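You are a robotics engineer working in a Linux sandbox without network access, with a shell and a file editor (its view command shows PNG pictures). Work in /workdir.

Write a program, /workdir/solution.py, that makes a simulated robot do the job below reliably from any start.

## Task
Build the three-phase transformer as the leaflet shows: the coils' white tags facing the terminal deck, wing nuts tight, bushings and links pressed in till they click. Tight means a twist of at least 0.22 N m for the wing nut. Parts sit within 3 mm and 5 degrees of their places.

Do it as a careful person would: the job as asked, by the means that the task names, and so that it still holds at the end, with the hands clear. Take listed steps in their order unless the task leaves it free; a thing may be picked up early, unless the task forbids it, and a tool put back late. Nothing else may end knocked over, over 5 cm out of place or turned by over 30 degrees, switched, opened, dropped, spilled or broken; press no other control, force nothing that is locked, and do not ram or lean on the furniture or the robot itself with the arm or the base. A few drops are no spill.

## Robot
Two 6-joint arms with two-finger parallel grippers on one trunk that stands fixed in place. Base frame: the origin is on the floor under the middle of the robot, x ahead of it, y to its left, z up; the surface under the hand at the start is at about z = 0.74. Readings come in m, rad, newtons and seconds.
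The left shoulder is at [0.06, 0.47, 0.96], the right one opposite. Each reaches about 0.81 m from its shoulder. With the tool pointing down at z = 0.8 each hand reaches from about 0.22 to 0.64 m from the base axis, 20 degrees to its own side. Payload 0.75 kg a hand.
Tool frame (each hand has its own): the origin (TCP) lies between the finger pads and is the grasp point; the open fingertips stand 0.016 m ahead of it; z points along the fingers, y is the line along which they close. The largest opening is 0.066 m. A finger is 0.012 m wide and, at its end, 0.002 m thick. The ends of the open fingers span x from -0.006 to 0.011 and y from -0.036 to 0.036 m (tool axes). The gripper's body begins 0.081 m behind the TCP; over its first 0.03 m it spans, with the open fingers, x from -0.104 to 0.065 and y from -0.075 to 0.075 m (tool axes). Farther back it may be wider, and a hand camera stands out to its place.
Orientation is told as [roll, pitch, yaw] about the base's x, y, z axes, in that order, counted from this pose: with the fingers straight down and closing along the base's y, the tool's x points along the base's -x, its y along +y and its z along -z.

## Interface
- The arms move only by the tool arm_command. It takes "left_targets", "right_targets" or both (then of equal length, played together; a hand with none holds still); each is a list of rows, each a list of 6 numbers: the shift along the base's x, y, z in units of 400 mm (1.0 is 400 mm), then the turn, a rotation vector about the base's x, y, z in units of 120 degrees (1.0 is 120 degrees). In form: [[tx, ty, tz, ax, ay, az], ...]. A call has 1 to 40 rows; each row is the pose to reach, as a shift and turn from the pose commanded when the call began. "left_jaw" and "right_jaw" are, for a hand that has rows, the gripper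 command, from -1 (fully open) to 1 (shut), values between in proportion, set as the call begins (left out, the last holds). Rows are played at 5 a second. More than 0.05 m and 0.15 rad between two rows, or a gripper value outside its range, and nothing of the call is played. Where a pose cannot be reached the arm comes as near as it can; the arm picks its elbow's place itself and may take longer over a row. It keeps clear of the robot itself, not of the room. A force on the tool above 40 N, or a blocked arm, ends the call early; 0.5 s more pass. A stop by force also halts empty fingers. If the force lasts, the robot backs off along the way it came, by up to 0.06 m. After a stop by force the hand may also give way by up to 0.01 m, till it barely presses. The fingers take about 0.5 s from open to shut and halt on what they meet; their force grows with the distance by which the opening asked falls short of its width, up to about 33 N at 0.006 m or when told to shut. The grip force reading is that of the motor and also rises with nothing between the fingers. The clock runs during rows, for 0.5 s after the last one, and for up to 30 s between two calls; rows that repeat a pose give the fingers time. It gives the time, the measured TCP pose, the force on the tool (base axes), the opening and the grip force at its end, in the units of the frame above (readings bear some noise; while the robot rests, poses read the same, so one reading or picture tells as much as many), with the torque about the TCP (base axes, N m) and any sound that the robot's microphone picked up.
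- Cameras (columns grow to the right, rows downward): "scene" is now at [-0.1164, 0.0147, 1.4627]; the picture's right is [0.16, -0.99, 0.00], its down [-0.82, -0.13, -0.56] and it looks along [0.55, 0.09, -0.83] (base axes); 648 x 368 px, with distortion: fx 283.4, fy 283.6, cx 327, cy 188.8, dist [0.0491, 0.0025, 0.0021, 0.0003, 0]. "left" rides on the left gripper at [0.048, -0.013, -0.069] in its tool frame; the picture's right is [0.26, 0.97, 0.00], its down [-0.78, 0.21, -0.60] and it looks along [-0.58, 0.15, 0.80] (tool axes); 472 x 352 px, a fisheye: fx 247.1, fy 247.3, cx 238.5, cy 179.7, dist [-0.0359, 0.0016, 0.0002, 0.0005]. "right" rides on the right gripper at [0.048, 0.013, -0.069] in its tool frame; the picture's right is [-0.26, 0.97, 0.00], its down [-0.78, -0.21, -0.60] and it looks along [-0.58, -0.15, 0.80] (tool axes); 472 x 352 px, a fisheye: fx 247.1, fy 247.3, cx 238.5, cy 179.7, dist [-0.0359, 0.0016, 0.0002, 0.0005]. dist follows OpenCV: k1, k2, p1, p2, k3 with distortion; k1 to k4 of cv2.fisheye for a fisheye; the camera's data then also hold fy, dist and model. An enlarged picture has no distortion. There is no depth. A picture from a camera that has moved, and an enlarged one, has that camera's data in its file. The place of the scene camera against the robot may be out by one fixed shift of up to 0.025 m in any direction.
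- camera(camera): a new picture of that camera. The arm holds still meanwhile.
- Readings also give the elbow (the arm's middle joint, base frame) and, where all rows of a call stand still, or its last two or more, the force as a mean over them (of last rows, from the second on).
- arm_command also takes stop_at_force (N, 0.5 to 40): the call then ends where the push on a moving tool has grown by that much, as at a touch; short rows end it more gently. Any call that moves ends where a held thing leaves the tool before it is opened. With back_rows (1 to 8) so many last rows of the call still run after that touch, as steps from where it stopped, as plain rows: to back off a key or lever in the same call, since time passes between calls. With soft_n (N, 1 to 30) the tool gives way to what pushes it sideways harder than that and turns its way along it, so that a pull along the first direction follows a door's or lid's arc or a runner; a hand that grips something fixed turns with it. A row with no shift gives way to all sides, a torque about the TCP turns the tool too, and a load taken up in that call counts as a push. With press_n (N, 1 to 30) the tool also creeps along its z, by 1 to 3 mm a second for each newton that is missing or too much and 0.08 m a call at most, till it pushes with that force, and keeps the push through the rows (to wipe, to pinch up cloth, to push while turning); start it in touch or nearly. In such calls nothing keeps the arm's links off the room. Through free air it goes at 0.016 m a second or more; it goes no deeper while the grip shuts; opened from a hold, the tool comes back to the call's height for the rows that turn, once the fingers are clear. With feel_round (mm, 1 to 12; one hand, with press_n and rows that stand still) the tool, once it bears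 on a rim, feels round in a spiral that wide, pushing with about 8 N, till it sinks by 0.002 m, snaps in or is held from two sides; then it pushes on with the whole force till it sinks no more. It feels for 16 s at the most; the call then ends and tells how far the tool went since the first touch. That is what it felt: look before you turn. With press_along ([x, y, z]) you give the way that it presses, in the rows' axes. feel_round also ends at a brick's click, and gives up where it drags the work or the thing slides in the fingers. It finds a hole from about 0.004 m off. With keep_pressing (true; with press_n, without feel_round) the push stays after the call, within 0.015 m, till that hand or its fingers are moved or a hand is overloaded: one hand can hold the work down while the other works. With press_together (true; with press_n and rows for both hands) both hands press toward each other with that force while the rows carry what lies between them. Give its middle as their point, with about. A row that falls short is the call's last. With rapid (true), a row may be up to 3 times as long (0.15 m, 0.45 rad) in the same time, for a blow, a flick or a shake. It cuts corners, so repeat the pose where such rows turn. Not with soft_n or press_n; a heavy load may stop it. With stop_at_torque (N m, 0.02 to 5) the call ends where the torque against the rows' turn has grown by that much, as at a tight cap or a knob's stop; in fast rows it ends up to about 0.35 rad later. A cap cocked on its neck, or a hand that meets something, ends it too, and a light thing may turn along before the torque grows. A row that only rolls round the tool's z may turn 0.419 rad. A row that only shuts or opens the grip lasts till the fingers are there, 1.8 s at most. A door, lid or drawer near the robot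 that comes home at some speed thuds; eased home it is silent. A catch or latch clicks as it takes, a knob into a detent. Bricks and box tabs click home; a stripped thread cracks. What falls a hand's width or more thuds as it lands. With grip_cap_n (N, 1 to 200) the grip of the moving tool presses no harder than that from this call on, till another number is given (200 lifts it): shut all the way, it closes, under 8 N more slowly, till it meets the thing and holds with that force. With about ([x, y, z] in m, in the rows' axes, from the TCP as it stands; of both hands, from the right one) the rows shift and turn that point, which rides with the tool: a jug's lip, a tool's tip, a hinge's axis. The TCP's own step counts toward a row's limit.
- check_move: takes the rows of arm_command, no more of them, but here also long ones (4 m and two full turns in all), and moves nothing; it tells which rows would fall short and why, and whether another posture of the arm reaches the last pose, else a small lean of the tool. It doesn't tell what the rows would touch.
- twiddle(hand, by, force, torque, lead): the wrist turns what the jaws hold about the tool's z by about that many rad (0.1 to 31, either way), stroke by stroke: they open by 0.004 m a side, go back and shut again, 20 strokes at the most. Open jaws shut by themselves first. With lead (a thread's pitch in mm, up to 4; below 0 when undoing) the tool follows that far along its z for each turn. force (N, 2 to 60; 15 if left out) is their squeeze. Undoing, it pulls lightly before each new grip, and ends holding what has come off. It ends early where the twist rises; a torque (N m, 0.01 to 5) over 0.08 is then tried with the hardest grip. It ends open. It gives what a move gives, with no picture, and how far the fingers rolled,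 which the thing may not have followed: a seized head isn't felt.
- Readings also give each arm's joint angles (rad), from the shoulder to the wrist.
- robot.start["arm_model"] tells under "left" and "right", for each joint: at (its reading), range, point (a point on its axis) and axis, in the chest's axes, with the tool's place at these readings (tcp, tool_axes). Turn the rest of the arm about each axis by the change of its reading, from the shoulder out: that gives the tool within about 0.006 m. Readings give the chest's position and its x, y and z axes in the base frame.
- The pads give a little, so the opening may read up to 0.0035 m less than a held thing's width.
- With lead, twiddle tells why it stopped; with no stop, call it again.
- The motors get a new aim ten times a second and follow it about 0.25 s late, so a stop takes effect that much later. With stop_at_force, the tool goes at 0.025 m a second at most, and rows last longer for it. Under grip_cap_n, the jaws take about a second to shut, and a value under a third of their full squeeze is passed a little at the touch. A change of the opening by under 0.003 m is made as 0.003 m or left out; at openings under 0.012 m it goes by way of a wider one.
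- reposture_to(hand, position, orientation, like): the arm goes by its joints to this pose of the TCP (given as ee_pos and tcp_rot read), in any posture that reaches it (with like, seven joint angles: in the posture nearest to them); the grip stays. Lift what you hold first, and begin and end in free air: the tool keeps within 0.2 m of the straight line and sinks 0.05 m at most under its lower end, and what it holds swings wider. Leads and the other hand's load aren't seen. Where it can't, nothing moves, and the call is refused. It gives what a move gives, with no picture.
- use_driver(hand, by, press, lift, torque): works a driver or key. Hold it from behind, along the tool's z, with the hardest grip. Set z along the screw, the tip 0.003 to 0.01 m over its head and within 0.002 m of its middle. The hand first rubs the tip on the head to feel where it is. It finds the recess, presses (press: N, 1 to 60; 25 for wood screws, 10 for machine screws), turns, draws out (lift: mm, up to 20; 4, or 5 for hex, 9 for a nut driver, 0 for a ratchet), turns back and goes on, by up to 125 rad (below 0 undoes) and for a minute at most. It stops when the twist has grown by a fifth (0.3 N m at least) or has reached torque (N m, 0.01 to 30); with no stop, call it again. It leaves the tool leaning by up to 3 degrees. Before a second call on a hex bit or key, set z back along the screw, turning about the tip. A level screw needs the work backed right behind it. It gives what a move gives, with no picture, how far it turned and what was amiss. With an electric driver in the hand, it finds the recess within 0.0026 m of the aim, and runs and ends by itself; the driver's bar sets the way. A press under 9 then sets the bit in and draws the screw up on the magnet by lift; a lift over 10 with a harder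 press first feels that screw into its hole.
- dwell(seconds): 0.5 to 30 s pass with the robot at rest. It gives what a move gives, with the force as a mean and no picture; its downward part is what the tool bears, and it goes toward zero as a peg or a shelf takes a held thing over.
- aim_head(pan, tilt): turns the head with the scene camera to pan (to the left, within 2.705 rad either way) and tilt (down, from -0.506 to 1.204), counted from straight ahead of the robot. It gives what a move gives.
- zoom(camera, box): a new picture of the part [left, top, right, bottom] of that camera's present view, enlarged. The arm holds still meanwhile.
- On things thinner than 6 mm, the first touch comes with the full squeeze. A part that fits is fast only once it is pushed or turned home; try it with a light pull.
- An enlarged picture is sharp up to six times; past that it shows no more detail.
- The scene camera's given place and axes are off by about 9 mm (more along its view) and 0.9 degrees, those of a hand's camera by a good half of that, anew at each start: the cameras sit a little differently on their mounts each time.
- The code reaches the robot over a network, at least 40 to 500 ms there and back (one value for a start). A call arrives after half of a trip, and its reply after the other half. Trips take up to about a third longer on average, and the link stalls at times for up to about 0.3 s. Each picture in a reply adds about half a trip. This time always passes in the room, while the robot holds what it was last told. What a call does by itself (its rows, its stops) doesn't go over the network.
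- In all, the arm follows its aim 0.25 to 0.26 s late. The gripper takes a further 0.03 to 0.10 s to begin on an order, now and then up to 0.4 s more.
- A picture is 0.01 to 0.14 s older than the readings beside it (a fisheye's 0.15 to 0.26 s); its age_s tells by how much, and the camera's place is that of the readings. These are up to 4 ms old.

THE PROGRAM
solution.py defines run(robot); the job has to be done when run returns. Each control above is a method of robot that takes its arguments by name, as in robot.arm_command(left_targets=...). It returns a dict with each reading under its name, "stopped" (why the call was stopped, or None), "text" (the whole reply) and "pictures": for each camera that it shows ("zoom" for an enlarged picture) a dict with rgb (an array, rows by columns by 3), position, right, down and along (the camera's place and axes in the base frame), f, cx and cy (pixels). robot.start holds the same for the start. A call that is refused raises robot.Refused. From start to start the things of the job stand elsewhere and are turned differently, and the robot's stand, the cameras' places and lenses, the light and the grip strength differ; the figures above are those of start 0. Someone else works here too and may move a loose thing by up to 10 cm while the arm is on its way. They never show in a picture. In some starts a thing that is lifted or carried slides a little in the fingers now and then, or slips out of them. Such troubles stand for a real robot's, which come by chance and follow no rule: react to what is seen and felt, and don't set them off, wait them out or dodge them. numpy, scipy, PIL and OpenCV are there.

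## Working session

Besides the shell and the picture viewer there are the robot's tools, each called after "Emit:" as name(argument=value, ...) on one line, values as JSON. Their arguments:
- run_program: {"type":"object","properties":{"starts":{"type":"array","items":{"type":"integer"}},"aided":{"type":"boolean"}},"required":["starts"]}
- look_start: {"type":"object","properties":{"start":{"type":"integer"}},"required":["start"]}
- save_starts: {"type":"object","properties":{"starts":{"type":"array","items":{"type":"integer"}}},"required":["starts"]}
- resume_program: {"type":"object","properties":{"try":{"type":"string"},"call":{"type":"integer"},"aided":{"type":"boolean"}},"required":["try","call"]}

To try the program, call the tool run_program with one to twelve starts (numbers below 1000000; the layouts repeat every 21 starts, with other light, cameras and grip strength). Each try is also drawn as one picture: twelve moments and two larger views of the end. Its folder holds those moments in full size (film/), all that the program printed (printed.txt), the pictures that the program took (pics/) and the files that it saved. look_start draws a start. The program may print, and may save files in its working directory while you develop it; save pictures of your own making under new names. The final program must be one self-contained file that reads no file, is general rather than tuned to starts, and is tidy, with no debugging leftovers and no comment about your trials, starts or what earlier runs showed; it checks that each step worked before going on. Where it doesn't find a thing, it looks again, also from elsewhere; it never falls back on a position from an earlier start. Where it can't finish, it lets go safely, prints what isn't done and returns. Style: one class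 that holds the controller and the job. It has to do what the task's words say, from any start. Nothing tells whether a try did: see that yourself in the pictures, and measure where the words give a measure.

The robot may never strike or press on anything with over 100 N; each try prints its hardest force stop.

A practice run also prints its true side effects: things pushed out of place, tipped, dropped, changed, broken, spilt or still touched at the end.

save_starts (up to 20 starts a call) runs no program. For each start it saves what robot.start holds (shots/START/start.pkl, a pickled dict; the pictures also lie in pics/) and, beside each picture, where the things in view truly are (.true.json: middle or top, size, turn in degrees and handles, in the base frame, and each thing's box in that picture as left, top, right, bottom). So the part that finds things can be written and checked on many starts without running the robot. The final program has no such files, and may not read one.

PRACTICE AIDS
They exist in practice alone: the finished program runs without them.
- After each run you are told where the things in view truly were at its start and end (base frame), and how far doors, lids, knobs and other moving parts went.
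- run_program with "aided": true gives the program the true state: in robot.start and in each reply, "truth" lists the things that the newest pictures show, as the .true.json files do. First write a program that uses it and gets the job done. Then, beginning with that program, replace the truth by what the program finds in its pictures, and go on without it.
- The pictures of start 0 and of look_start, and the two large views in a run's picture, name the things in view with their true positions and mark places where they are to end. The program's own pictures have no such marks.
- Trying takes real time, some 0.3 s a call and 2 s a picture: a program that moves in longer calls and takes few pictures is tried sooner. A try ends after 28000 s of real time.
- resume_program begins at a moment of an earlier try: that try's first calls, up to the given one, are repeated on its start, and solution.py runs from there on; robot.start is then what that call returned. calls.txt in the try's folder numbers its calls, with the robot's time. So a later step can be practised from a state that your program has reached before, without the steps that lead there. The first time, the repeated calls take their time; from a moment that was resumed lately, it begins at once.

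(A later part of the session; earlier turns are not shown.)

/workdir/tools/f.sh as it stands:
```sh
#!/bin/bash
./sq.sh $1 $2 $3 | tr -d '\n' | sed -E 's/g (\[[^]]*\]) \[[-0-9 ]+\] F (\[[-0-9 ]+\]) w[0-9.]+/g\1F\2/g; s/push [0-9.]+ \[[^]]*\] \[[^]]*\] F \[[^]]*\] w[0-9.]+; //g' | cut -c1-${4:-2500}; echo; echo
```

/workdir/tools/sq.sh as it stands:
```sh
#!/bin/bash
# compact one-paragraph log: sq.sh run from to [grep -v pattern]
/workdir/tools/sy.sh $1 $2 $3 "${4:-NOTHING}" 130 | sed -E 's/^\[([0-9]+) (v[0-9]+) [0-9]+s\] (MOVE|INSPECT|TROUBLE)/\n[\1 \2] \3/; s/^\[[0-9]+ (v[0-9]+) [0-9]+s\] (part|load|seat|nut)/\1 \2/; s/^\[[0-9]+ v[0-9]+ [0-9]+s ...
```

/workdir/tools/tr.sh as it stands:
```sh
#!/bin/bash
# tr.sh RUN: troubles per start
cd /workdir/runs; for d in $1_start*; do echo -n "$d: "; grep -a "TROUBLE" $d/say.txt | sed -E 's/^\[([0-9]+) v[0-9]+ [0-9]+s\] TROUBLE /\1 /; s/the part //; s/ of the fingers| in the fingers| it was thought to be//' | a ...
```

Emit:
run_program(starts=[126,127,128,129,131,133,134,135,136,138,139,140], aided=false)

```text
start 126: the program ran to its end; ended at 2281 s after 1253 calls; force stops 0; side effects: none; picture: runs/046_start126/film.png
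truly, at the start (base frame, m): end ring middle [0.421, 0.236, 0.745], turned 22.0 degrees; inner coil middle [0.503, 0.188, 0.772], turned 63.0 degrees; yellow outer coil middle [0.601, 0.123, 0.768], turned -165.0 degrees; end ring middle [0.351, 0.111, 0.745], turned 70.0 degrees; inner coil middle [0.625, 0.268, 0.772], turned 170.0 degrees; green outer coil middle [0.544, 0.402, 0.768], turned -27.0 degrees; end ring middle [0.505, 0.278, 0.745], turned -84.0 degrees; inner coil middle [0.452, 0.415, 0.772], turned -179.0 degrees; red outer coil middle [0.641, -0.012, 0.768], turned 44.0 degrees; top yoke middle [0.526, -0.48, 0.75], turned 83.0 degrees; plug-in bushing middle [0.629, -0.204, 0.753], turned -85.0 degrees; plug-in bushing middle [0.537, -0.317, 0.753], turned 82.0 degrees; plug-in bushing middle [0.37, -0.125, 0.753], turned 18.0 degrees; wing nut middle [0.623, -0.274, 0.748], turned -82.0 degrees; star link middle [0.598, -0.411, 0.747], turned -17.0 degrees; wing nut middle [0.362, -0.442, 0.748], turned -126.0 degrees
truly, at the end (base frame, m): end ring middle [0.571, -0.012, 0.779], turned -112.0 degrees; inner coil middle [0.57, -0.013, 0.817], turned -55.0 degrees; yellow outer coil middle [0.57, -0.013, 0.813], turned -90.0 degrees; end ring middle [0.569, -0.08, 0.779], turned 55.0 degrees; inner coil middle [0.569, -0.149, 0.817], turned -147.0 degrees; green outer coil middle [0.57, -0.081, 0.813], turned -90.0 degrees; end ring middle [0.569, -0.148, 0.779], turned -115.0 degrees; inner coil middle [0.57, -0.081, 0.817], turned 56.0 degrees; red outer coil middle [0.569, -0.149, 0.813], turned -91.0 degrees; top yoke middle [0.57, -0.08, 0.862], turned 89.0 degrees; plug-in bushing middle [0.506, -0.012, 0.789], turned 169.0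 degrees; plug-in bushing middle [0.506, -0.148, 0.789], turned -168.0 degrees; plug-in bushing middle [0.506, -0.08, 0.789], turned 157.0 degrees; wing nut middle [0.57, -0.012, 0.884], turned 106.0 degrees; star link middle [0.472, -0.046, 0.78], turned 90.0 degrees; wing nut middle [0.57, -0.148, 0.884], turned -174.0 degrees
red: no way to the seat
The transformer is built.

start 127: the program ran to its end; ended at 1384 s after 604 calls; force stops 0; side effects: none; picture: runs/046_start127/film.png
truly, at the start (base frame, m): end ring middle [0.534, 0.268, 0.745], turned -31.0 degrees; inner coil middle [0.569, -0.359, 0.772], turned -69.0 degrees; yellow outer coil middle [0.664, 0.177, 0.768], turned -170.0 degrees; end ring middle [0.551, 0.032, 0.745], turned -59.0 degrees; inner coil middle [0.313, 0.018, 0.772], turned 87.0 degrees; green outer coil middle [0.571, 0.16, 0.768], turned 177.0 degrees; end ring middle [0.426, 0.27, 0.745], turned -109.0 degrees; inner coil middle [0.636, 0.009, 0.772], turned 13.0 degrees; red outer coil middle [0.449, 0.015, 0.768], turned -149.0 degrees; top yoke middle [0.578, -0.495, 0.75], turned -128.0 degrees; plug-in bushing middle [0.336, -0.358, 0.753], turned 45.0 degrees; plug-in bushing middle [0.471, -0.37, 0.753], turned 168.0 degrees; plug-in bushing middle [0.352, -0.46, 0.753], turned 69.0 degrees; wing nut middle [0.293, -0.142, 0.748], turned -51.0 degrees; star link middle [0.42, -0.612, 0.747], turned -121.0 degrees; wing nut middle [0.638, -0.33, 0.748], turned -96.0 degrees
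truly, at the end (base frame, m): end ring middle [0.569, -0.112, 0.779], turned -132.0 degrees; inner coil middle [0.57, -0.112, 0.817], turned -158.0 degrees; yellow outer coil middle [0.571, -0.112, 0.813], turned -90.0 degrees; end ring middle [0.57, -0.249, 0.779], turned 134.0 degrees; inner coil middle [0.57, -0.18, 0.817], turned 42.0 degrees; green outer coil middle [0.57, -0.181, 0.813], turned -91.0 degrees; end ring middle [0.57, -0.18, 0.779], turned 42.0 degrees; inner coil middle [0.569, -0.248, 0.817], turned -79.0 degrees; red outer coil middle [0.569, -0.248, 0.813], turned -90.0 degrees; top yoke middle [0.561, -0.18, 0.862], turned -82.0 degrees; plug-in bushing middle [0.336, -0.358, 0.753], turned 45.0 degrees; plug-in bushing middle [0.471, -0.37, 0.753], turned 168.0 degrees; plug-in bushing middle [0.352, -0.46, 0.753], turned 69.0 degrees; wing nut middle [0.293, -0.142, 0.748], turned -51.0 degrees; star link middle [0.42, -0.612, 0.747], turned -121.0 degrees; wing nut middle [0.638, -0.33, 0.748], turned -96.0 degrees
yoke: the part does not sit right
yoke: the part is not where it was thought to be
yoke: the part is not where it was thought to be
yoke: the part is not where it was thought to be
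yoke: the part is not where it was thought to be
yoke: the part is not where it was thought to be
yoke: the part is not where it was thought to be
Stopped: dev: enough tries
Not done: yoke, nut, nut, bushing, bushing, bushing, link, link

start 128: the program ran to its end; ended at 2266 s after 1223 calls; force stops 0; side effects: none; picture: runs/046_start128/film.png
truly, at the start (base frame, m): end ring middle [0.254, 0.412, 0.745], turned 14.0 degrees; inner coil middle [0.512, 0.624, 0.772], turned 136.0 degrees; yellow outer coil middle [0.762, 0.409, 0.768], turned -120.0 degrees; end ring middle [0.31, 0.283, 0.745], turned 43.0 degrees; inner coil middle [0.405, 0.143, 0.772], turned 143.0 degrees; green outer coil middle [0.59, 0.443, 0.768], turned 127.0 degrees; end ring middle [0.362, 0.513, 0.745], turned -23.0 degrees; inner coil middle [0.553, 0.556, 0.772], turned -4.0 degrees; red outer coil middle [0.493, 0.304, 0.768], turned 40.0 degrees; top yoke middle [0.633, -0.092, 0.75], turned -98.0 degrees; plug-in bushing middle [0.318, 0.204, 0.753], turned -167.0 degrees; plug-in bushing middle [0.583, -0.348, 0.753], turned -163.0 degrees; plug-in bushing middle [0.286, -0.21, 0.753], turned -140.0 degrees; wing nut middle [0.441, -0.036, 0.748], turned 96.0 degrees; star link middle [0.376, -0.221, 0.747], turned -137.0 degrees; wing nut middle [0.533, -0.133, 0.748], turned -43.0 degrees
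truly, at the end (base frame, m): end ring middle [0.57, 0.052, 0.779], turned 43.0 degrees; inner coil middle [0.57, 0.188, 0.817], turned 90.0 degrees; yellow outer coil middle [0.57, 0.188, 0.813], turned -90.0 degrees; end ring middle [0.57, 0.188, 0.779], turned -126.0 degrees; inner coil middle [0.571, 0.12, 0.817], turned 36.0 degrees; green outer coil middle [0.571, 0.12, 0.813], turned -90.0 degrees; end ring middle [0.57, 0.121, 0.779], turned 128.0 degrees; inner coil middle [0.57, 0.052, 0.817], turned 78.0 degrees; red outer coil middle [0.57, 0.051, 0.813], turned -90.0 degrees; top yoke middle [0.57, 0.12, 0.862], turned -90.0 degrees; plug-in bushing middle [0.506, 0.12, 0.789], turned -165.0 degrees; plug-in bushing middle [0.506, 0.052, 0.789], turned -136.0 degrees; plug-in bushing middle [0.506, 0.188, 0.789], turned -170.0 degrees; wing nut middle [0.57, 0.052, 0.884], turned 19.0 degrees; star link middle [0.472, 0.086, 0.78], turned 89.0 degrees; wing nut middle [0.57, 0.188, 0.884], turned -3.0 degrees
yellow: the part slipped out of the fingers
red: the part slipped out of the fingers
nut: the part slipped out of the fingers
The transformer is built.

start 129: the program ran to its end; ended at 2427 s after 1267 calls; force stops 0; side effects: none; picture: runs/046_start129/film.png
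truly, at the start (base frame, m): end ring middle [0.374, 0.116, 0.745], turned 35.0 degrees; inner coil middle [0.67, 0.032, 0.772], turned 35.0 degrees; yellow outer coil middle [0.677, 0.157, 0.768], turned -71.0 degrees; end ring middle [0.538, 0.371, 0.745], turned 15.0 degrees; inner coil middle [0.461, -0.136, 0.772], turned 9.0 degrees; green outer coil middle [0.666, 0.345, 0.768], turned -114.0 degrees; end ring middle [0.441, 0.218, 0.745], turned 153.0 degrees; inner coil middle [0.506, 0.082, 0.772], turned 7.0 degrees; red outer coil middle [0.533, 0.195, 0.768], turned -109.0 degrees; top yoke middle [0.623, -0.464, 0.75], turned 10.0 degrees; plug-in bushing middle [0.42, -0.387, 0.753], turned 173.0 degrees; plug-in bushing middle [0.585, -0.554, 0.753], turned -85.0 degrees; plug-in bushing middle [0.671, -0.32, 0.753], turned 30.0 degrees; wing nut middle [0.369, -0.474, 0.748], turned -99.0 degrees; star link middle [0.536, -0.309, 0.747], turned -12.0 degrees; wing nut middle [0.423, -0.058, 0.748], turned -144.0 degrees
truly, at the end (base frame, m): end ring middle [0.62, -0.13, 0.779], turned 7.0 degrees; inner coil middle [0.619, -0.198, 0.817], turned -160.0 degrees; yellow outer coil middle [0.621, -0.061, 0.813], turned -90.0 degrees; end ring middle [0.62, -0.062, 0.779], turned -149.0 degrees; inner coil middle [0.62, -0.13, 0.817], turned 87.0 degrees; green outer coil middle [0.619, -0.131, 0.813], turned -89.0 degrees; end ring middle [0.62, -0.198, 0.779], turned 64.0 degrees; inner coil middle [0.621, -0.062, 0.817], turned -31.0 degrees; red outer coil middle [0.619, -0.198, 0.813], turned -88.0 degrees; top yoke middle [0.619, -0.13, 0.862], turned 90.0 degrees; plug-in bushing middle [0.556, -0.13, 0.789], turned 150.0 degrees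; plug-in bushing middle [0.556, -0.062, 0.789], turned 149.0 degrees; plug-in bushing middle [0.556, -0.198, 0.789], turned -93.0 degrees; wing nut middle [0.62, -0.198, 0.884], turned 179.0 degrees; star link middle [0.522, -0.096, 0.78], turned 91.0 degrees; wing nut middle [0.62, -0.062, 0.884], turned 95.0 degrees
The transformer is built.

start 131: the program ran to its end; ended at 1962 s after 1135 calls; force stops 0; side effects: none; picture: runs/046_start131/film.png
truly, at the start (base frame, m): end ring middle [0.299, 0.331, 0.745], turned 130.0 degrees; inner coil middle [0.422, 0.01, 0.772], turned 5.0 degrees; yellow outer coil middle [0.71, 0.253, 0.768], turned 18.0 degrees; end ring middle [0.587, 0.267, 0.745], turned -119.0 degrees; inner coil middle [0.576, 0.16, 0.772], turned 54.0 degrees; green outer coil middle [0.462, 0.163, 0.768], turned -140.0 degrees; end ring middle [0.524, 0.457, 0.745], turned -20.0 degrees; inner coil middle [0.693, 0.356, 0.772], turned -63.0 degrees; red outer coil middle [0.354, -0.015, 0.768], turned 84.0 degrees; top yoke middle [0.281, -0.473, 0.75], turned 46.0 degrees; plug-in bushing middle [0.427, -0.09, 0.753], turned 56.0 degrees; plug-in bushing middle [0.412, -0.21, 0.753], turned -149.0 degrees; plug-in bushing middle [0.325, -0.125, 0.753], turned 119.0 degrees; wing nut middle [0.539, -0.415, 0.748], turned -152.0 degrees; star link middle [0.607, -0.278, 0.747], turned -109.0 degrees; wing nut middle [0.509, -0.209, 0.748], turned -34.0 degrees
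truly, at the end (base frame, m): end ring middle [0.571, -0.098, 0.779], turned 145.0 degrees; inner coil middle [0.57, -0.029, 0.817], turned 11.0 degrees; yellow outer coil middle [0.569, 0.038, 0.813], turned -91.0 degrees; end ring middle [0.57, 0.038, 0.779], turned -88.0 degrees; inner coil middle [0.569, 0.038, 0.817], turned 73.0 degrees; green outer coil middle [0.571, -0.028, 0.813], turned -91.0 degrees; end ring middle [0.57, -0.03, 0.779], turned 163.0 degrees; inner coil middle [0.569, -0.098, 0.817], turned -58.0 degrees; red outer coil middle [0.569, -0.098, 0.813], turned -90.0 degrees; top yoke middle [0.57, -0.03, 0.862], turned -90.0 degrees; plug-in bushing middle [0.506, -0.098, 0.789], turned 161.0 degrees; plug-in bushing middle [0.506, 0.038, 0.789], turned -159.0 degrees; plug-in bushing middle [0.506, -0.03, 0.789], turned 176.0 degrees; wing nut middle [0.57, 0.038, 0.884], turned 119.0 degrees; star link middle [0.472, 0.004, 0.78], turned 91.0 degrees; wing nut middle [0.57, -0.098, 0.884], turned 177.0 degrees
green: the part does not sit right
The transformer is built.

start 133: the program ran to its end; ended at 2071 s after 1202 calls; force stops 1, the hardest at 40 N; side effects: none; picture: runs/046_start133/film.png
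truly, at the start (base frame, m): end ring middle [0.376, -0.064, 0.745], turned 7.0 degrees; inner coil middle [0.602, 0.24, 0.772], turned -8.0 degrees; yellow outer coil middle [0.446, 0.156, 0.768], turned -38.0 degrees; end ring middle [0.497, 0.277, 0.745], turned -51.0 degrees; inner coil middle [0.522, 0.174, 0.772], turned -4.0 degrees; green outer coil middle [0.614, 0.394, 0.768], turned 24.0 degrees; end ring middle [0.32, 0.355, 0.745], turned -88.0 degrees; inner coil middle [0.354, 0.186, 0.772], turned -96.0 degrees; red outer coil middle [0.601, 0.126, 0.768], turned 53.0 degrees; top yoke middle [0.688, -0.393, 0.75], turned 70.0 degrees; plug-in bushing middle [0.604, -0.263, 0.753], turned 3.0 degrees; plug-in bushing middle [0.461, -0.258, 0.753], turned 47.0 degrees; plug-in bushing middle [0.296, -0.334, 0.753], turned -147.0 degrees; wing nut middle [0.334, 0.043, 0.748], turned -21.0 degrees; star link middle [0.549, -0.473, 0.747], turned -116.0 degrees; wing nut middle [0.399, -0.22, 0.748], turned -106.0 degrees
truly, at the end (base frame, m): end ring middle [0.57, -0.079, 0.779], turned 51.0 degrees; inner coil middle [0.569, -0.148, 0.817], turned 171.0 degrees; yellow outer coil middle [0.571, -0.011, 0.813], turned -90.0 degrees; end ring middle [0.569, -0.012, 0.779], turned -7.0 degrees; inner coil middle [0.57, -0.079, 0.817], turned 156.0 degrees; green outer coil middle [0.57, -0.079, 0.813], turned -89.0 degrees; end ring middle [0.571, -0.148, 0.779], turned -91.0 degrees; inner coil middle [0.57, -0.011, 0.817], turned 35.0 degrees; red outer coil middle [0.569, -0.149, 0.813], turned -91.0 degrees; top yoke middle [0.571, -0.08, 0.862], turned 90.0 degrees; plug-in bushing middle [0.506, -0.148, 0.789], turned -80.0 degrees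; plug-in bushing middle [0.506, -0.012, 0.789], turned -165.0 degrees; plug-in bushing middle [0.506, -0.08, 0.789], turned 154.0 degrees; wing nut middle [0.57, -0.012, 0.884], turned 22.0 degrees; star link middle [0.472, -0.114, 0.78], turned 90.0 degrees; wing nut middle [0.57, -0.148, 0.884], turned -173.0 degrees
yellow: the part slipped out of the fingers
bushing: the part slipped out of the fingers
The transformer is built.

start 134: the program ran to its end; ended at 2206 s after 1163 calls; force stops 0; side effects: none; picture: runs/046_start134/film.png
truly, at the start (base frame, m): end ring middle [0.531, 0.27, 0.745], turned -25.0 degrees; inner coil middle [0.602, 0.36, 0.772], turned -166.0 degrees; yellow outer coil middle [0.393, 0.134, 0.768], turned 34.0 degrees; end ring middle [0.634, 0.166, 0.745], turned -54.0 degrees; inner coil middle [0.342, 0.288, 0.772], turned 168.0 degrees; green outer coil middle [0.739, 0.407, 0.768], turned -174.0 degrees; end ring middle [0.283, 0.378, 0.745], turned 90.0 degrees; inner coil middle [0.384, 0.217, 0.772], turned 30.0 degrees; red outer coil middle [0.637, 0.274, 0.768], turned -115.0 degrees; top yoke middle [0.731, -0.291, 0.75], turned 123.0 degrees; plug-in bushing middle [0.598, -0.333, 0.753], turned 25.0 degrees; plug-in bushing middle [0.382, -0.004, 0.753], turned -149.0 degrees; plug-in bushing middle [0.613, -0.403, 0.753], turned -141.0 degrees; wing nut middle [0.512, -0.159, 0.748], turned -91.0 degrees; star link middle [0.629, -0.055, 0.747], turned 73.0 degrees; wing nut middle [0.456, -0.231, 0.748], turned 122.0 degrees
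truly, at the end (base frame, m): end ring middle [0.57, 0.019, 0.779], turned -103.0 degrees; inner coil middle [0.57, -0.048, 0.817], turned -100.0 degrees; yellow outer coil middle [0.57, 0.087, 0.813], turned -88.0 degrees; end ring middle [0.57, -0.049, 0.779], turned 67.0 degrees; inner coil middle [0.57, 0.02, 0.817], turned 18.0 degrees; green outer coil middle [0.569, 0.021, 0.813], turned -90.0 degrees; end ring middle [0.57, 0.088, 0.779], turned 135.0 degrees; inner coil middle [0.569, 0.088, 0.817], turned -100.0 degrees; red outer coil middle [0.57, -0.049, 0.813], turned -89.0 degrees; top yoke middle [0.57, 0.019, 0.862], turned 90.0 degrees; plug-in bushing middle [0.506, 0.088, 0.789], turned -162.0 degrees; plug-in bushing middle [0.506, 0.02, 0.789], turned -168.0 degrees; plug-in bushing middle [0.506, -0.048, 0.789], turned -179.0 degrees; wing nut middle [0.57, -0.048, 0.884], turned 104.0 degrees; star link middle [0.472, -0.014, 0.78], turned 90.0 degrees; wing nut middle [0.57, 0.088, 0.884], turned 111.0 degrees
The transformer is built.

start 135: the program ran to its end; ended at 1868 s after 1105 calls; force stops 0; side effects: none; picture: runs/046_start135/film.png
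truly, at the start (base frame, m): end ring middle [0.477, 0.222, 0.745], turned 46.0 degrees; inner coil middle [0.484, -0.15, 0.772], turned 170.0 degrees; yellow outer coil middle [0.641, 0.29, 0.768], turned -57.0 degrees; end ring middle [0.367, 0.253, 0.745], turned 74.0 degrees; inner coil middle [0.593, 0.474, 0.772], turned -163.0 degrees; green outer coil middle [0.674, 0.448, 0.768], turned 47.0 degrees; end ring middle [0.356, 0.361, 0.745], turned 17.0 degrees; inner coil middle [0.388, 0.169, 0.772], turned -78.0 degrees; red outer coil middle [0.526, 0.324, 0.768], turned -120.0 degrees; top yoke middle [0.692, -0.338, 0.75], turned -1.0 degrees; plug-in bushing middle [0.368, -0.014, 0.753], turned -174.0 degrees; plug-in bushing middle [0.55, -0.386, 0.753], turned 3.0 degrees; plug-in bushing middle [0.681, -0.28, 0.753], turned -87.0 degrees; wing nut middle [0.375, 0.1, 0.748], turned 72.0 degrees; star link middle [0.31, -0.379, 0.747], turned 167.0 degrees; wing nut middle [0.511, -0.231, 0.748], turned 174.0 degrees
truly, at the end (base frame, m): end ring middle [0.57, -0.048, 0.779], turned -45.0 degrees; inner coil middle [0.57, -0.049, 0.817], turned 78.0 degrees; yellow outer coil middle [0.569, 0.089, 0.813], turned -89.0 degrees; end ring middle [0.57, 0.088, 0.779], turned -105.0 degrees; inner coil middle [0.57, 0.088, 0.817], turned -119.0 degrees; green outer coil middle [0.569, 0.02, 0.813], turned -91.0 degrees; end ring middle [0.57, 0.02, 0.779], turned -39.0 degrees; inner coil middle [0.569, 0.02, 0.817], turned 74.0 degrees; red outer coil middle [0.571, -0.049, 0.813], turned -91.0 degrees; top yoke middle [0.57, 0.02, 0.862], turned -90.0 degrees; plug-in bushing middle [0.506, 0.02, 0.789], turned -169.0 degrees; plug-in bushing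 middle [0.506, 0.088, 0.789], turned -165.0 degrees; plug-in bushing middle [0.506, -0.048, 0.789], turned -139.0 degrees; wing nut middle [0.57, 0.088, 0.884], turned 21.0 degrees; star link middle [0.472, -0.014, 0.78], turned 90.0 degrees; wing nut middle [0.57, -0.048, 0.884], turned 97.0 degrees
green: the part does not sit right in the fingers
The transformer is built.

start 136: the program ran to its end; ended at 2557 s after 1191 calls; force stops 0; side effects: none; picture: runs/046_start136/film.png
truly, at the start (base frame, m): end ring middle [0.333, 0.005, 0.745], turned -159.0 degrees; inner coil middle [0.437, 0.356, 0.772], turned 116.0 degrees; yellow outer coil middle [0.504, 0.224, 0.768], turned 5.0 degrees; end ring middle [0.31, 0.108, 0.745], turned 101.0 degrees; inner coil middle [0.578, 0.242, 0.772], turned -100.0 degrees; green outer coil middle [0.659, 0.268, 0.768], turned 115.0 degrees; end ring middle [0.588, 0.11, 0.745], turned -167.0 degrees; inner coil middle [0.574, 0.321, 0.772], turned -41.0 degrees; red outer coil middle [0.313, 0.304, 0.768], turned 111.0 degrees; top yoke middle [0.626, -0.291, 0.75], turned -111.0 degrees; plug-in bushing middle [0.36, -0.144, 0.753], turned -49.0 degrees; plug-in bushing middle [0.461, -0.272, 0.753], turned 99.0 degrees; plug-in bushing middle [0.738, -0.348, 0.753], turned 110.0 degrees; wing nut middle [0.522, -0.419, 0.748], turned -26.0 degrees; star link middle [0.531, -0.255, 0.747], turned -68.0 degrees; wing nut middle [0.378, -0.075, 0.748], turned -11.0 degrees
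truly, at the end (base frame, m): end ring middle [0.57, -0.08, 0.779], turned -144.0 degrees; inner coil middle [0.57, -0.012, 0.817], turned -156.0 degrees; yellow outer coil middle [0.57, -0.013, 0.813], turned -89.0 degrees; end ring middle [0.57, -0.013, 0.779], turned -45.0 degrees; inner coil middle [0.57, -0.149, 0.817], turned -146.0 degrees; green outer coil middle [0.57, -0.08, 0.813], turned -90.0 degrees; end ring middle [0.57, -0.149, 0.779], turned 0.0 degrees; inner coil middle [0.57, -0.08, 0.817], turned 153.0 degrees; red outer coil middle [0.57, -0.148, 0.813], turned -91.0 degrees; top yoke middle [0.57, -0.08, 0.862], turned -90.0 degrees; plug-in bushing middle [0.506, -0.08, 0.789], turned 136.0 degrees; plug-in bushing middle [0.506, -0.012, 0.789], turned -165.0 degrees; plug-in bushing middle [0.506, -0.148, 0.789], turned -166.0 degrees; wing nut middle [0.57, -0.012, 0.884], turned 103.0 degrees; star link middle [0.472, -0.046, 0.78], turned 89.0 degrees; wing nut middle [0.57, -0.148, 0.884], turned 177.0 degrees
The transformer is built.

start 138: the program ran to its end; ended at 1911 s after 1061 calls; force stops 1, the hardest at 48 N; side effects: none; picture: runs/046_start138/film.png
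truly, at the start (base frame, m): end ring middle [0.321, 0.141, 0.745], turned -18.0 degrees; inner coil middle [0.469, 0.218, 0.772], turned 12.0 degrees; yellow outer coil middle [0.554, 0.287, 0.768], turned -21.0 degrees; end ring middle [0.567, 0.168, 0.745], turned -120.0 degrees; inner coil middle [0.363, 0.045, 0.772], turned -56.0 degrees; green outer coil middle [0.493, 0.466, 0.768], turned -20.0 degrees; end ring middle [0.687, 0.305, 0.745], turned 55.0 degrees; inner coil middle [0.316, 0.24, 0.772], turned 33.0 degrees; red outer coil middle [0.618, 0.495, 0.768], turned 159.0 degrees; top yoke middle [0.618, -0.325, 0.75], turned -30.0 degrees; plug-in bushing middle [0.337, -0.326, 0.753], turned 32.0 degrees; plug-in bushing middle [0.618, -0.18, 0.753], turned -175.0 degrees; plug-in bushing middle [0.364, -0.477, 0.753], turned -62.0 degrees; wing nut middle [0.466, -0.353, 0.748], turned -119.0 degrees; star link middle [0.429, -0.205, 0.751], turned -171.0 degrees; wing nut middle [0.368, -0.151, 0.748], turned 73.0 degrees
truly, at the end (base frame, m): end ring middle [0.57, 0.02, 0.779], turned 163.0 degrees; inner coil middle [0.57, 0.088, 0.817], turned 127.0 degrees; yellow outer coil middle [0.57, 0.089, 0.813], turned -89.0 degrees; end ring middle [0.571, -0.048, 0.779], turned 180.0 degrees; inner coil middle [0.569, -0.049, 0.817], turned -35.0 degrees; green outer coil middle [0.571, 0.019, 0.813], turned -90.0 degrees; end ring middle [0.57, 0.088, 0.779], turned 25.0 degrees; inner coil middle [0.57, 0.019, 0.817], turned -120.0 degrees; red outer coil middle [0.569, -0.048, 0.813], turned -91.0 degrees; top yoke middle [0.57, 0.02, 0.862], turned 90.0 degrees; plug-in bushing middle [0.506, 0.088, 0.789], turned -134.0 degrees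; plug-in bushing middle [0.506, -0.048, 0.789], turned -176.0 degrees; plug-in bushing middle [0.506, 0.02, 0.789], turned 166.0 degrees; wing nut middle [0.57, -0.048, 0.884], turned 97.0 degrees; star link middle [0.472, 0.054, 0.78], turned 91.0 degrees; wing nut middle [0.57, 0.088, 0.884], turned 115.0 degrees
The transformer is built.

start 139: the program ran to its end; ended at 2540 s after 1353 calls; force stops 0; side effects: none; picture: runs/046_start139/film.png
truly, at the start (base frame, m): end ring middle [0.374, -0.046, 0.745], turned 47.0 degrees; inner coil middle [0.757, 0.387, 0.772], turned -14.0 degrees; yellow outer coil middle [0.637, 0.115, 0.768], turned 59.0 degrees; end ring middle [0.403, 0.251, 0.745], turned 70.0 degrees; inner coil middle [0.385, 0.131, 0.772], turned 132.0 degrees; green outer coil middle [0.538, 0.282, 0.768], turned -164.0 degrees; end ring middle [0.407, 0.443, 0.745], turned -165.0 degrees; inner coil middle [0.359, 0.356, 0.772], turned 10.0 degrees; red outer coil middle [0.642, -0.007, 0.768], turned 68.0 degrees; top yoke middle [0.607, -0.222, 0.75], turned -93.0 degrees; plug-in bushing middle [0.57, -0.361, 0.753], turned 63.0 degrees; plug-in bushing middle [0.63, -0.077, 0.753], turned -24.0 degrees; plug-in bushing middle [0.405, -0.161, 0.753], turned -10.0 degrees; wing nut middle [0.696, -0.243, 0.748], turned -90.0 degrees; star link middle [0.57, -0.481, 0.747], turned -110.0 degrees; wing nut middle [0.34, -0.422, 0.748], turned -48.0 degrees
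truly, at the end (base frame, m): end ring middle [0.57, 0.089, 0.779], turned -9.0 degrees; inner coil middle [0.57, -0.048, 0.817], turned -46.0 degrees; yellow outer coil middle [0.571, 0.088, 0.813], turned -90.0 degrees; end ring middle [0.571, -0.048, 0.779], turned -36.0 degrees; inner coil middle [0.57, 0.089, 0.817], turned -4.0 degrees; green outer coil middle [0.57, 0.019, 0.813], turned -90.0 degrees; end ring middle [0.57, 0.02, 0.779], turned -46.0 degrees; inner coil middle [0.571, 0.02, 0.817], turned 170.0 degrees; red outer coil middle [0.57, -0.047, 0.813], turned -90.0 degrees; top yoke middle [0.57, 0.019, 0.862], turned 90.0 degrees; plug-in bushing middle [0.506, 0.02, 0.789], turned -168.0 degrees; plug-in bushing middle [0.506, -0.048, 0.789], turned -99.0 degrees; plug-in bushing middle [0.506, 0.088, 0.789], turned -153.0 degrees; wing nut middle [0.57, 0.088, 0.884], turned 136.0 degrees; star link middle [0.472, 0.054, 0.78], turned 91.0 degrees; wing nut middle [0.57, -0.048, 0.884], turned 170.0 degrees
bushing: the part slipped out of the fingers
The transformer is built.

start 140: the program ran to its end; ended at 2177 s after 1276 calls; force stops 0; side effects: none; picture: runs/046_start140/film.png
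truly, at the start (base frame, m): end ring middle [0.355, 0.118, 0.745], turned 44.0 degrees; inner coil middle [0.481, 0.103, 0.772], turned -75.0 degrees; yellow outer coil middle [0.496, 0.27, 0.768], turned 132.0 degrees; end ring middle [0.359, -0.001, 0.745], turned 115.0 degrees; inner coil middle [0.515, 0.173, 0.772], turned -104.0 degrees; green outer coil middle [0.747, 0.281, 0.768], turned -125.0 degrees; end ring middle [0.296, 0.262, 0.745], turned 11.0 degrees; inner coil middle [0.626, 0.182, 0.772], turned -166.0 degrees; red outer coil middle [0.635, -0.067, 0.768], turned -149.0 degrees; top yoke middle [0.6, -0.393, 0.75], turned 20.0 degrees; plug-in bushing middle [0.365, -0.446, 0.753], turned 37.0 degrees; plug-in bushing middle [0.637, -0.178, 0.753], turned -67.0 degrees; plug-in bushing middle [0.604, -0.306, 0.753], turned 114.0 degrees; wing nut middle [0.377, -0.108, 0.748], turned -4.0 degrees; star link middle [0.379, -0.229, 0.747], turned 9.0 degrees; wing nut middle [0.366, -0.286, 0.748], turned -147.0 degrees
truly, at the end (base frame, m): end ring middle [0.57, -0.081, 0.779], turned 12.0 degrees; inner coil middle [0.571, -0.013, 0.817], turned -12.0 degrees; yellow outer coil middle [0.571, -0.012, 0.813], turned -91.0 degrees; end ring middle [0.57, -0.012, 0.779], turned 25.0 degrees; inner coil middle [0.569, -0.08, 0.817], turned 103.0 degrees; green outer coil middle [0.569, -0.079, 0.813], turned -91.0 degrees; end ring middle [0.57, -0.149, 0.779], turned 27.0 degrees; inner coil middle [0.57, -0.149, 0.817], turned 41.0 degrees; red outer coil middle [0.571, -0.149, 0.813], turned -90.0 degrees; top yoke middle [0.569, -0.081, 0.862], turned 90.0 degrees; plug-in bushing middle [0.506, -0.148, 0.789], turned -172.0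 degrees; plug-in bushing middle [0.506, -0.08, 0.789], turned -159.0 degrees; plug-in bushing middle [0.506, -0.012, 0.789], turned 165.0 degrees; wing nut middle [0.57, -0.148, 0.884], turned 81.0 degrees; star link middle [0.472, -0.114, 0.78], turned 90.0 degrees; wing nut middle [0.57, -0.012, 0.884], turned 100.0 degrees
The transformer is built.
```

```bash
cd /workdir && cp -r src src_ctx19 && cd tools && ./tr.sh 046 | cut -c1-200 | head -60
```

```text
046_start126: red: no way to the seat@490; The transformer is built.@1253; 
[1253 v296 2274s] real 3293
046_start127: yoke: does not sit right@499; look round yoke@511x6; yoke: is not where@512x6; Stopped: dev: enough tries@604; Not done: yoke, nut, nut, bushing, bushing, bushing, link, link@604; 
[604 v231 1381s] real 2228
046_start128: yellow: slipped out@252; red: slipped out@295; nut: slipped out@717; The transformer is built.@1223; 
[1223 v277 2258s] real 2701
046_start129: The transformer is built.@1267; 
[1267 v255 2418s] real 2797
046_start131: green: does not sit right@242; The transformer is built.@1135; 
[1135 v248 1954s] real 2418
046_start133: look round inner@167; yellow: slipped out@307; bushing: slipped out@1038; The transformer is built.@1202; 
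[1202 v266 2064s] real 2557
046_start134: The transformer is built.@1163; 
[1163 v250 2198s] real 2829
046_start135: look round ring@96; green: does not sit right@258; The transformer is built.@1105; 
[1105 v233 1862s] real 2292
046_start136: The transformer is built.@1191; 
[1191 v240 2545s] real 2848
046_start138: The transformer is built.@1061; 
[1061 v218 1903s] real 2271
046_start139: look round yoke@558; bushing: slipped out@1247; The transformer is built.@1353; 
[1353 v286 2533s] real 3991
046_start140: look round bushing@80; The transformer is built.@1276; 
[1276 v273 2171s] real 3227
```

View /workdir/runs/046_start127/film.png

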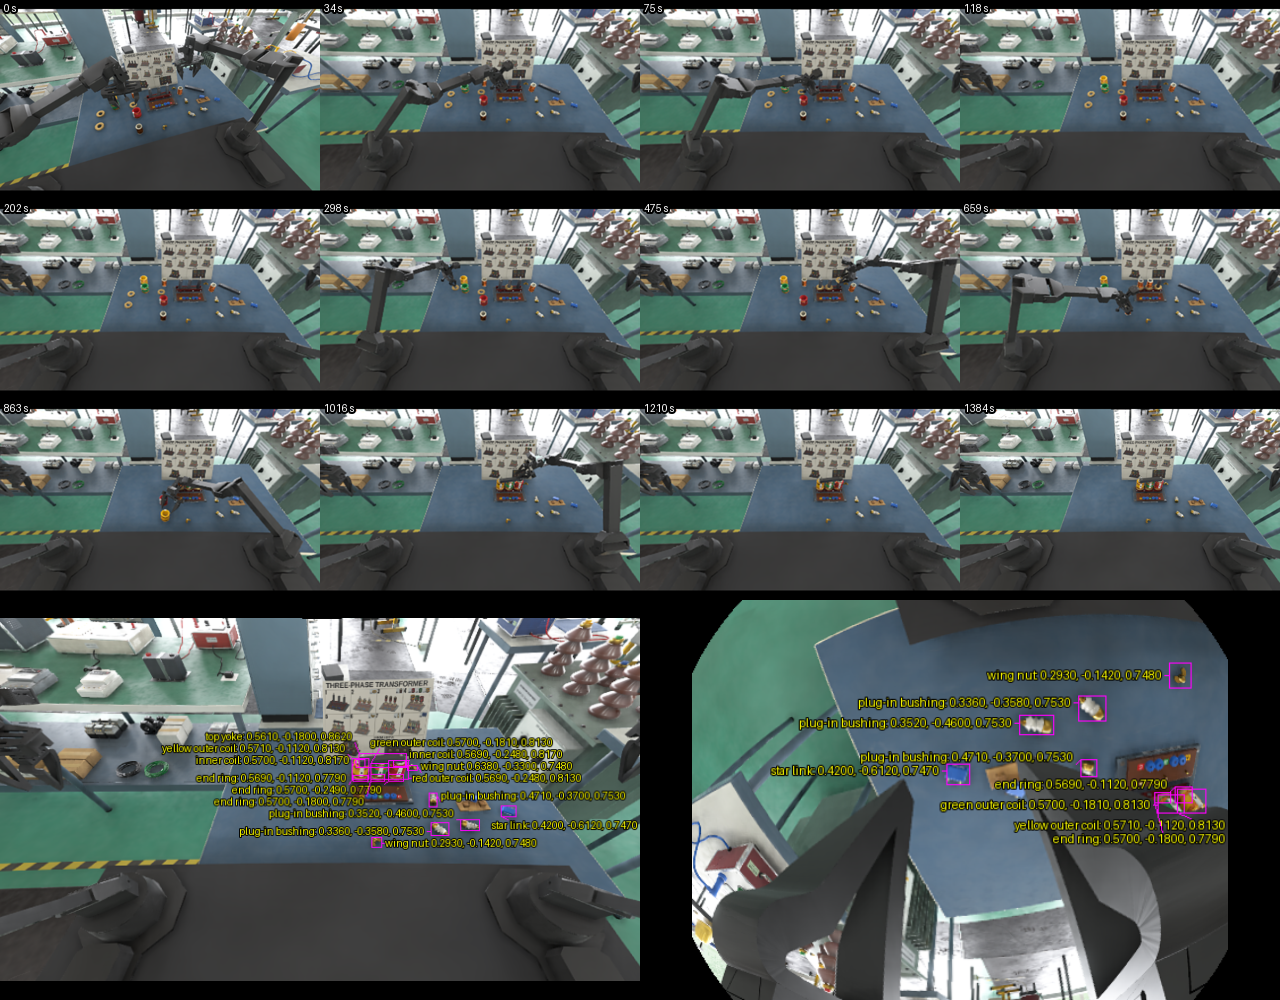

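```bash
cd /workdir/tools && ./f.sh 046_start127 470 520 6000
```

```text
g[-0 0.2 -1.8]F[-3 2 3]; v146 part yoke 0.41/198 [-0.3 -0.2 0.5] [0.3 -0.2 -0.1]; g[0.4 -1.6 -0]F[-3 2 2]; shut w 23.6 g 33.2 T [0.25 -0.03 0.06]; g[0.8 1.3 2.4]F[5 -1 -10]; v148 load True 0.73 6 [-2.3 -0 -0.6] [0.4 -0.6 -0.7]; v150 load True 0.75 6 [-0 -0.2 1.1] [0.1 0.4 0.3]; g[0.2 -0.7 -0.1]F[-7 -1 -5]; v152 load True 0.79 6 [3.8 -4.7 1.6] [3.2 2.9 1.8]; v153 seat 0.67/101 [-0.3 0.4 -1] [-0.4 0 0]; g[-0.8 -1.3 -1.2]F[-6 -1 -6]; g[0.2 -0.6 -0.4]F[-7 -1 -5]; g[-0.7 0.3 1.8]F[-1 -1 -2]; g[0.8 -0.1 19.1]F[-12 -9 15]; v155 load True 0.78 6 [0.5 0.4 -1.7] [0.1 -2.3 -0.6]; g[0.2 0.4 -1.3]F[-8 -3 -4]; g[1.1 0.8 0.9]F[6 0 -1]; [499 v156] INSPECT yoke False 0.42 [0 0 0] [0 0 0] []; [499 v156] TROUBLE yoke: the part does not sit right; [500 v157] INSPECT yoke False 0.42 [0 0 0] [0 0 0] []; SURVEY missing []; [508 v165] MOVE yoke left rough 1.3 [203 66 752] h-177t24 h-95t27 [320 7 747] w25 a0 M10.8/12.2; v166 part yoke 0.06/187 [-20.2 1.5 0.5] [0 0 -3]; [511 v166] TROUBLE look round yoke; [512 v167] TROUBLE yoke: the part is not where it was thought to be; g[1.3 0.4 -0.4]F[1 -1 -3]; [516 v168] INSPECT yoke False 0.42 [0 0 0] [0 0 0] []; 
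```

```bash
cd /workdir && cat src/handling.py
```

```text
    # ------------------------------------------------------------ picking up

    def sight_part(self, arm, part, radius):
        """Fit a loose part to a picture from the hand."""
        frame = apply(part.where, SHAPES[part.kind].corners)[:, None] + (radius + 0.004) * CUBE
        return refit(self.hand_view(arm, frame.reshape(-1, 3)), part, radius, self.blockers(part))

    def sight_load(self, arm):
        """Find how the held part sits in the fingers; False if the pictures don't show it there."""
        kind, body = arm.held.kind, SHAPES[arm.held.kind]
        frame = apply(self.tool(arm) @ arm.grip, body.middle + (body.corners - body.middle) * 1.3)
        views = [self.hand_view(arm, frame)] + ([self.scene_view(frame)] if kind == "yoke" else [])
        tool, others = self.tool(arm), self.blockers(arm.held)
        expected, reaches = tool @ arm.grip, (20, 14, 10, 7, 5, 4, 3)

        def fits_from(starts, pitch):
            prior = belief((4, 1, 4), (2, pitch, 2), tool[:3, :3])
            return [fit_part(views, kind, start, expected, prior, others, reaches) for start in starts]

        def merit(fit):
            pitch = abs(turn_of(inverse(expected) @ fit.where) @ arm.grip[1, :3])
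            return fit.score - 0.6 * min(pitch, 0.17) * (fit.score < 0.8)

        starts = [expected] + [slide(view, body, expected, 0.008, others)[0] for view in views]
        fits = fits_from(starts, 10) + fits_from(starts, 0.1)
        if max(map(merit, fits)) < 0.55:
            swung = [nudged(expected, np.r_[0, 0, 0, angle * tool[:3, 1]], apply(tool, 0.008 * Z))
                     for angle in (-0.5, -0.25, 0.25, 0.5)]
            fits += fits_from([slide(views[0], body, where, 0.008, others)[0] for where in swung], 10)
        best = max(fits, key=lambda fit: fit.score)
        found = best if best.where[:3, 2] @ expected[:3, 2] < 0 else max(fits, key=merit)
        unmoved = np.abs(apply(found.where - expected, body.corners)).max() < 0.005
        if found.where[:3, 2] @ expected[:3, 2] < 0 or found.score < (0.3 if unmoved else 0.4):
            return False
        arm.grip = inverse(tool) @ found.where
        return True

    def open_from(self, arm, tool, width, part):
        """Open the fingers wider than the width, by as much as the things round this tool pose leave room for."""
        spare = self.room(arm, solve_arm(arm.hand, tool), min(width + 0.008, WIDEST), self.things(part), 0.008)[0]
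        self.set_jaws(arm, min(width + 0.008 + max(spare, 0), WIDEST))

    def hoist(self, arm, height):
        """Raise the tool by that much."""
        top = self.tool(arm)[2, 3] + height
        for _ in range(3):
            if self.tool(arm)[2, 3] < top - 0.006:
                self.glide(arm, pose((top - self.tool(arm)[2, 3]) * Z) @ self.tool(arm), 0.008)
        require(self.tool(arm)[2, 3] > top - 0.012, "the hand did not rise")

    def approach(self, move):
        """Bring the fingers to the part by sight; returns the tool's goal, or None if the plan does not fit how it lies."""
        arm, part, planned = move.arm, move.part, move.part.where
        middle = middle_of(part)
        require(self.travel(arm, solve_arm(arm.hand, move.take @ pose(-STAND_OFF * Z))), "no way to the part")
        for radius, back in ((0.015, 0.02), (0.004, 0.0)):
            found = self.sight_part(arm, part, radius)
            if found.score < (0.4 if back else 0.15):
                self.phantoms.append(part)
                self.look_round(arm, part)
                return None
            part.where = found.where if found.score > 0.4 else part.where
            change = offset(part.where, planned, middle)
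            if move.grip is None and part.kind in TURNED and abs(planned[2, 2]) > 0.9:
                change[5] = 0.0
            if (np.abs(change) > (0.007, 0.007, 0.007, 0.3, 0.3, 0.15)).any():
                return None
            goal = nudged(move.take, change * [1, 1, 1, 0, 0, 1], middle)
            require(self.glide(arm, goal @ pose(-back * Z), 0.008), "the hand was stopped on its way in")
        return goal

    def look_round(self, arm, part):
        """Seek a part that does not lie as was thought in a wider picture from the hand."""
        self.forget(part)
        self.gather([self.hand_view(arm, middle_of(part) + CUBE * (0.09, 0.09, 0.03))])
        require(not self.missing(part.kind), "the part is not where it was thought to be")

    def find_again(self, arm, part, expected, radius):
        """Note where a part lies that the hand has just left."""
        part.where = expected
        found = self.sight_part(arm, part, radius)
        part.where = found.where
        if found.score < 0.4:
            self.look_round(arm, part)

    def slide_along(self, move):
        """Slide a part over the table, leading by as much as the soft arm lags."""
        arm, part, weight = move.arm, move.part, WEIGHTS.get(move.part.kind, 0.0)
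        force = (10 + 0.8 * weight) * (move.way == "press")
        if move.way == "tow":
            self.open_from(arm, move.take, move.width, part)
        else:
            self.set_jaws(arm, move.width)
        goal = self.approach(move)
        if goal is None:
            return
        if move.way != "tow":
            goal = pose(-0.002 * Z) @ goal
        self.glide(arm, goal, touching=True)
        if move.way == "tow":
            self.set_jaws(arm, 0.0)
        aim, lead, drag = np.zeros(3), np.zeros(3), 0.2 * (force + weight) * unit(move.stroke)
        for step in [*np.linspace(0, move.stroke, int(np.linalg.norm(move.stroke) / 0.009) + 2), move.stroke]:
            path, aim = solve_arm(arm.hand, pose(np.linspace(aim, step + lead, 4)[1:]) @ goal), step + lead
            pull = drag @ jacobian(arm.hand, path[0])[:3] / STIFFNESS * step.any()
            stopped = self.follow(arm, list(path + pull), press=force, touching=True, rest=0)
            lag = step + (goal - self.tool(arm))[:3, 3]
            lead += 0.7 * lag * [1, 1, 0]
            if stopped or not -0.011 < lag[2] < 0.007 or np.linalg.norm(lead) > 0.06:
                break
        for share in (1.0, 0.0):
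            self.follow(arm, [self.joints(arm)], press=share * force + 0.01, touching=True)
        moved = pose((self.tool(arm) - goal)[:3, 3] * [1, 1, 0])
        if move.way == "tow":
            self.set_jaws(arm, move.width + 0.01)
        self.hoist(arm, 0.025 + max(-self.height(arm, goal), 0))
        self.back_off(arm)
        self.find_again(arm, part, moved @ part.where, 0.025)

    def pick(self, move):
        """Take and lift a part as planned; False if it lies otherwise than the plan thought."""
        arm, part, planned = move.arm, move.part, move.part.where
        middle = SHAPES[part.kind].middle
        self.open_from(arm, move.take, move.width + 2 * abs(move.aside), part)
        goal = self.approach(move)
        if goal is None:
            return False
        if np.linalg.norm((goal - self.tool(arm))[:3, 3]) > 0.003:
            self.glide(arm, goal, touching=True)
        grip, wanted = inverse(self.tool(arm)) @ part.where, inverse(move.take @ pose(-move.aside * Y)) @ planned
        grip[1, 3] += (apply(wanted, middle) - apply(grip, middle))[1]
        self.set_jaws(arm, 0.0)
        slack = 0.005 if move.grip is None else 0.0
        require(max(move.width - 0.0045 - slack, 0.002) < arm.opening < move.width + 0.003 + slack, "the grip is not sound")
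        if part.kind == "yoke" and (arm.opening < 0.022) == (abs(part.where[2, 2]) > 0.7):
            part.where = resting("yoke", Y if arm.opening < 0.022 else Z, middle_of(part), heading_of(part.where))
            raise RuntimeError("by its width it lies on another face than was thought")
        arm.held, arm.grip, arm.hold = part, grip, arm.opening
        if not self.threaded(part):
            self.hoist(arm, self.lift_for(part))
        part.perch = None
        require(self.sight_load(arm) or move.release is None, "the part does not sit right in the fingers")
        return True

    # ------------------------------------------------------------ setting down

    @staticmethod
    def tool_for(arm, where, tool, copies):
        """The tool pose near the given one that brings the held part to this pose, or to one that looks the same."""
        twist = (inverse(where) @ tool @ arm.grip)[:2, :2]
        yaw, step = np.arctan2(twist[1, 0] - twist[0, 1], np.trace(twist)), 2 * np.pi / len(copies)
        yaw = yaw if len(copies) > 2 else np.round(yaw / step) * step
        return where @ pose(rotation=spin(2, yaw)) @ inverse(arm.grip)

    def let_go(self, arm):
        """Open the fingers and draw back along them."""
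        part, tool = arm.held, self.tool(arm)
        part.where, arm.held = tool @ arm.grip, None
        self.open_from(arm, tool, arm.opening + 0.002, part)
        self.back_off(arm)

    def back_off(self, arm):
        return any(self.glide(arm, self.tool(arm) @ pose(-share * STAND_OFF * Z), 0.008) for share in (1, 0.6))

    def set_down(self, move):
        """Put the held part on the table where the plan wants it."""
        arm, part = move.arm, move.part
        goal = self.tool_for(arm, move.end, move.put, KIT[part.kind].copies)
        if np.isinf(self.crowding(arm, self.things(part), pose(0.003 * Z) @ goal, move.width)):
            goal = move.put
        hover, now = solve_arm(arm.hand, pose(LIFT * Z) @ goal), self.joints(arm)
        if hover[1] < now[1] and self.overtaxed(arm, now, 0.3):
            hover = shoulder_held(arm.hand, hover, now[1])
        require(self.travel(arm, hover), "no way to the free place")
        self.sight_load(arm)
        lowest = apply(goal @ arm.grip, SHAPES[part.kind].corners)[:, 2].min() - TABLE
        goal = pose(-min(lowest, self.room(arm, solve_arm(arm.hand, goal), arm.opening, [], 0.001)[1] + 0.001) * Z) @ goal
        self.glide(arm, pose(0.006 * Z) @ goal)
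        self.glide(arm, pose(-0.001 * Z) @ goal, 0.003, touching=True)
        if self.height(arm, goal) > 0.009:
            self.shunned.append((SHAPES[part.kind], move.end))
            self.hoist(arm, LIFT)
            raise RuntimeError("something lies where the part was to be put down")
        strayed = (self.tool(arm) - goal)[:3, 3] * [1, 1, 0]
        self.let_go(arm)
        end = move.end
        if part.kind == "yoke" and 0.4 < abs(end[2, 2]) < 0.9:
            end = resting("yoke", Z, apply(end, SHAPES["yoke"].middle), heading_of(end))
        self.find_again(arm, part, pose(strayed) @ end, 0.015)

    def put_away(self, arm):
        """Get rid of what the hand holds by putting it on a free place, upright or the way it hangs."""
        part = arm.held
        part.where = self.tool(arm) @ arm.grip
        move = SimpleNamespace(part=part, arm=arm, take=self.tool(arm), width=arm.opening, aside=0.0)
        turns = np.array(ROUND if part.kind in TURNED else HALF_TURN)[:, :3, :3]
        ups = [min(turns @ up, key=lambda way: way @ arm.grip[2, :3]) for up in KIT[part.kind].ups]
        lies = [resting(part.kind, up, Z, 0.0) for up in sorted(ups, key=lambda up: -up @ part.where[2, :3])]
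        require(any(self.choose_spot(move, lie) for lie in lies + [part.where]), "no room to put the part down")
        self.set_down(move)

    def lower(self, arm):
        """Bring what the hand holds straight down on whatever lies under it, and let it go there."""
        tool, things, load = self.tool(arm), self.things(), apply(arm.grip, skin_of(arm.held.kind))
        path = []
        for depth in np.arange(0, 0.4, 0.004):
            path.append(solve_arm(arm.hand, pose(-depth * Z) @ tool))
            if min(self.room(arm, path[-1], arm.opening, things, 0.001, load)) < -0.002:
                break
        self.follow(arm, path, touching=True)
        self.let_go(arm)
```

```bash
cd /workdir/tools && ./sq.sh 046_start127 478 500 | cut -c1-260 | head -60; grep -n "yoke" ../src/models.py ../src/consts.py | cut -c1-220
```

```text
v150 load True 0.75 6 [-0 -0.2 1.1] [0.1 0.4 0.3]; g [0.2 -0.7 -0.1] [-6 1 -1] F [-7 -1 -5] w23.6; v152 load True 0.79 6 [3.8 -4.7 1.6] [3.2 2.9 1.8]; v153 seat 0.67/101 [-0.3 0.4 -1] [-0.4 0 0]; g [-0.8 -1.3 -1.2] [-5 -3 -1] F [-6 -1 -6] w23.6; g [0.2 -0.6 -0
[499 v156] INSPECT yoke False 0.42 [0 0 0] [0 0 0] []; 
[499 v156] TROUBLE yoke: the part does not sit right; 
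[500 v157] INSPECT yoke False 0.42 [0 0 0] [0 0 0] []; 
../src/models.py:62:def yoke_shape():
../src/models.py:111:          "yoke": yoke_shape(), "nut": nut_shape(), "bushing": bushing_shape(), "link": link_shape(),
../src/consts.py:3:WEIGHTS = {"yoke": 6.3, "inner": 2.0, "green": 2.7, "yellow": 2.7, "red": 2.7}
../src/consts.py:31:       "yoke": kind_of(1, "grey", [Z, Y], HALF_TURN)}
```

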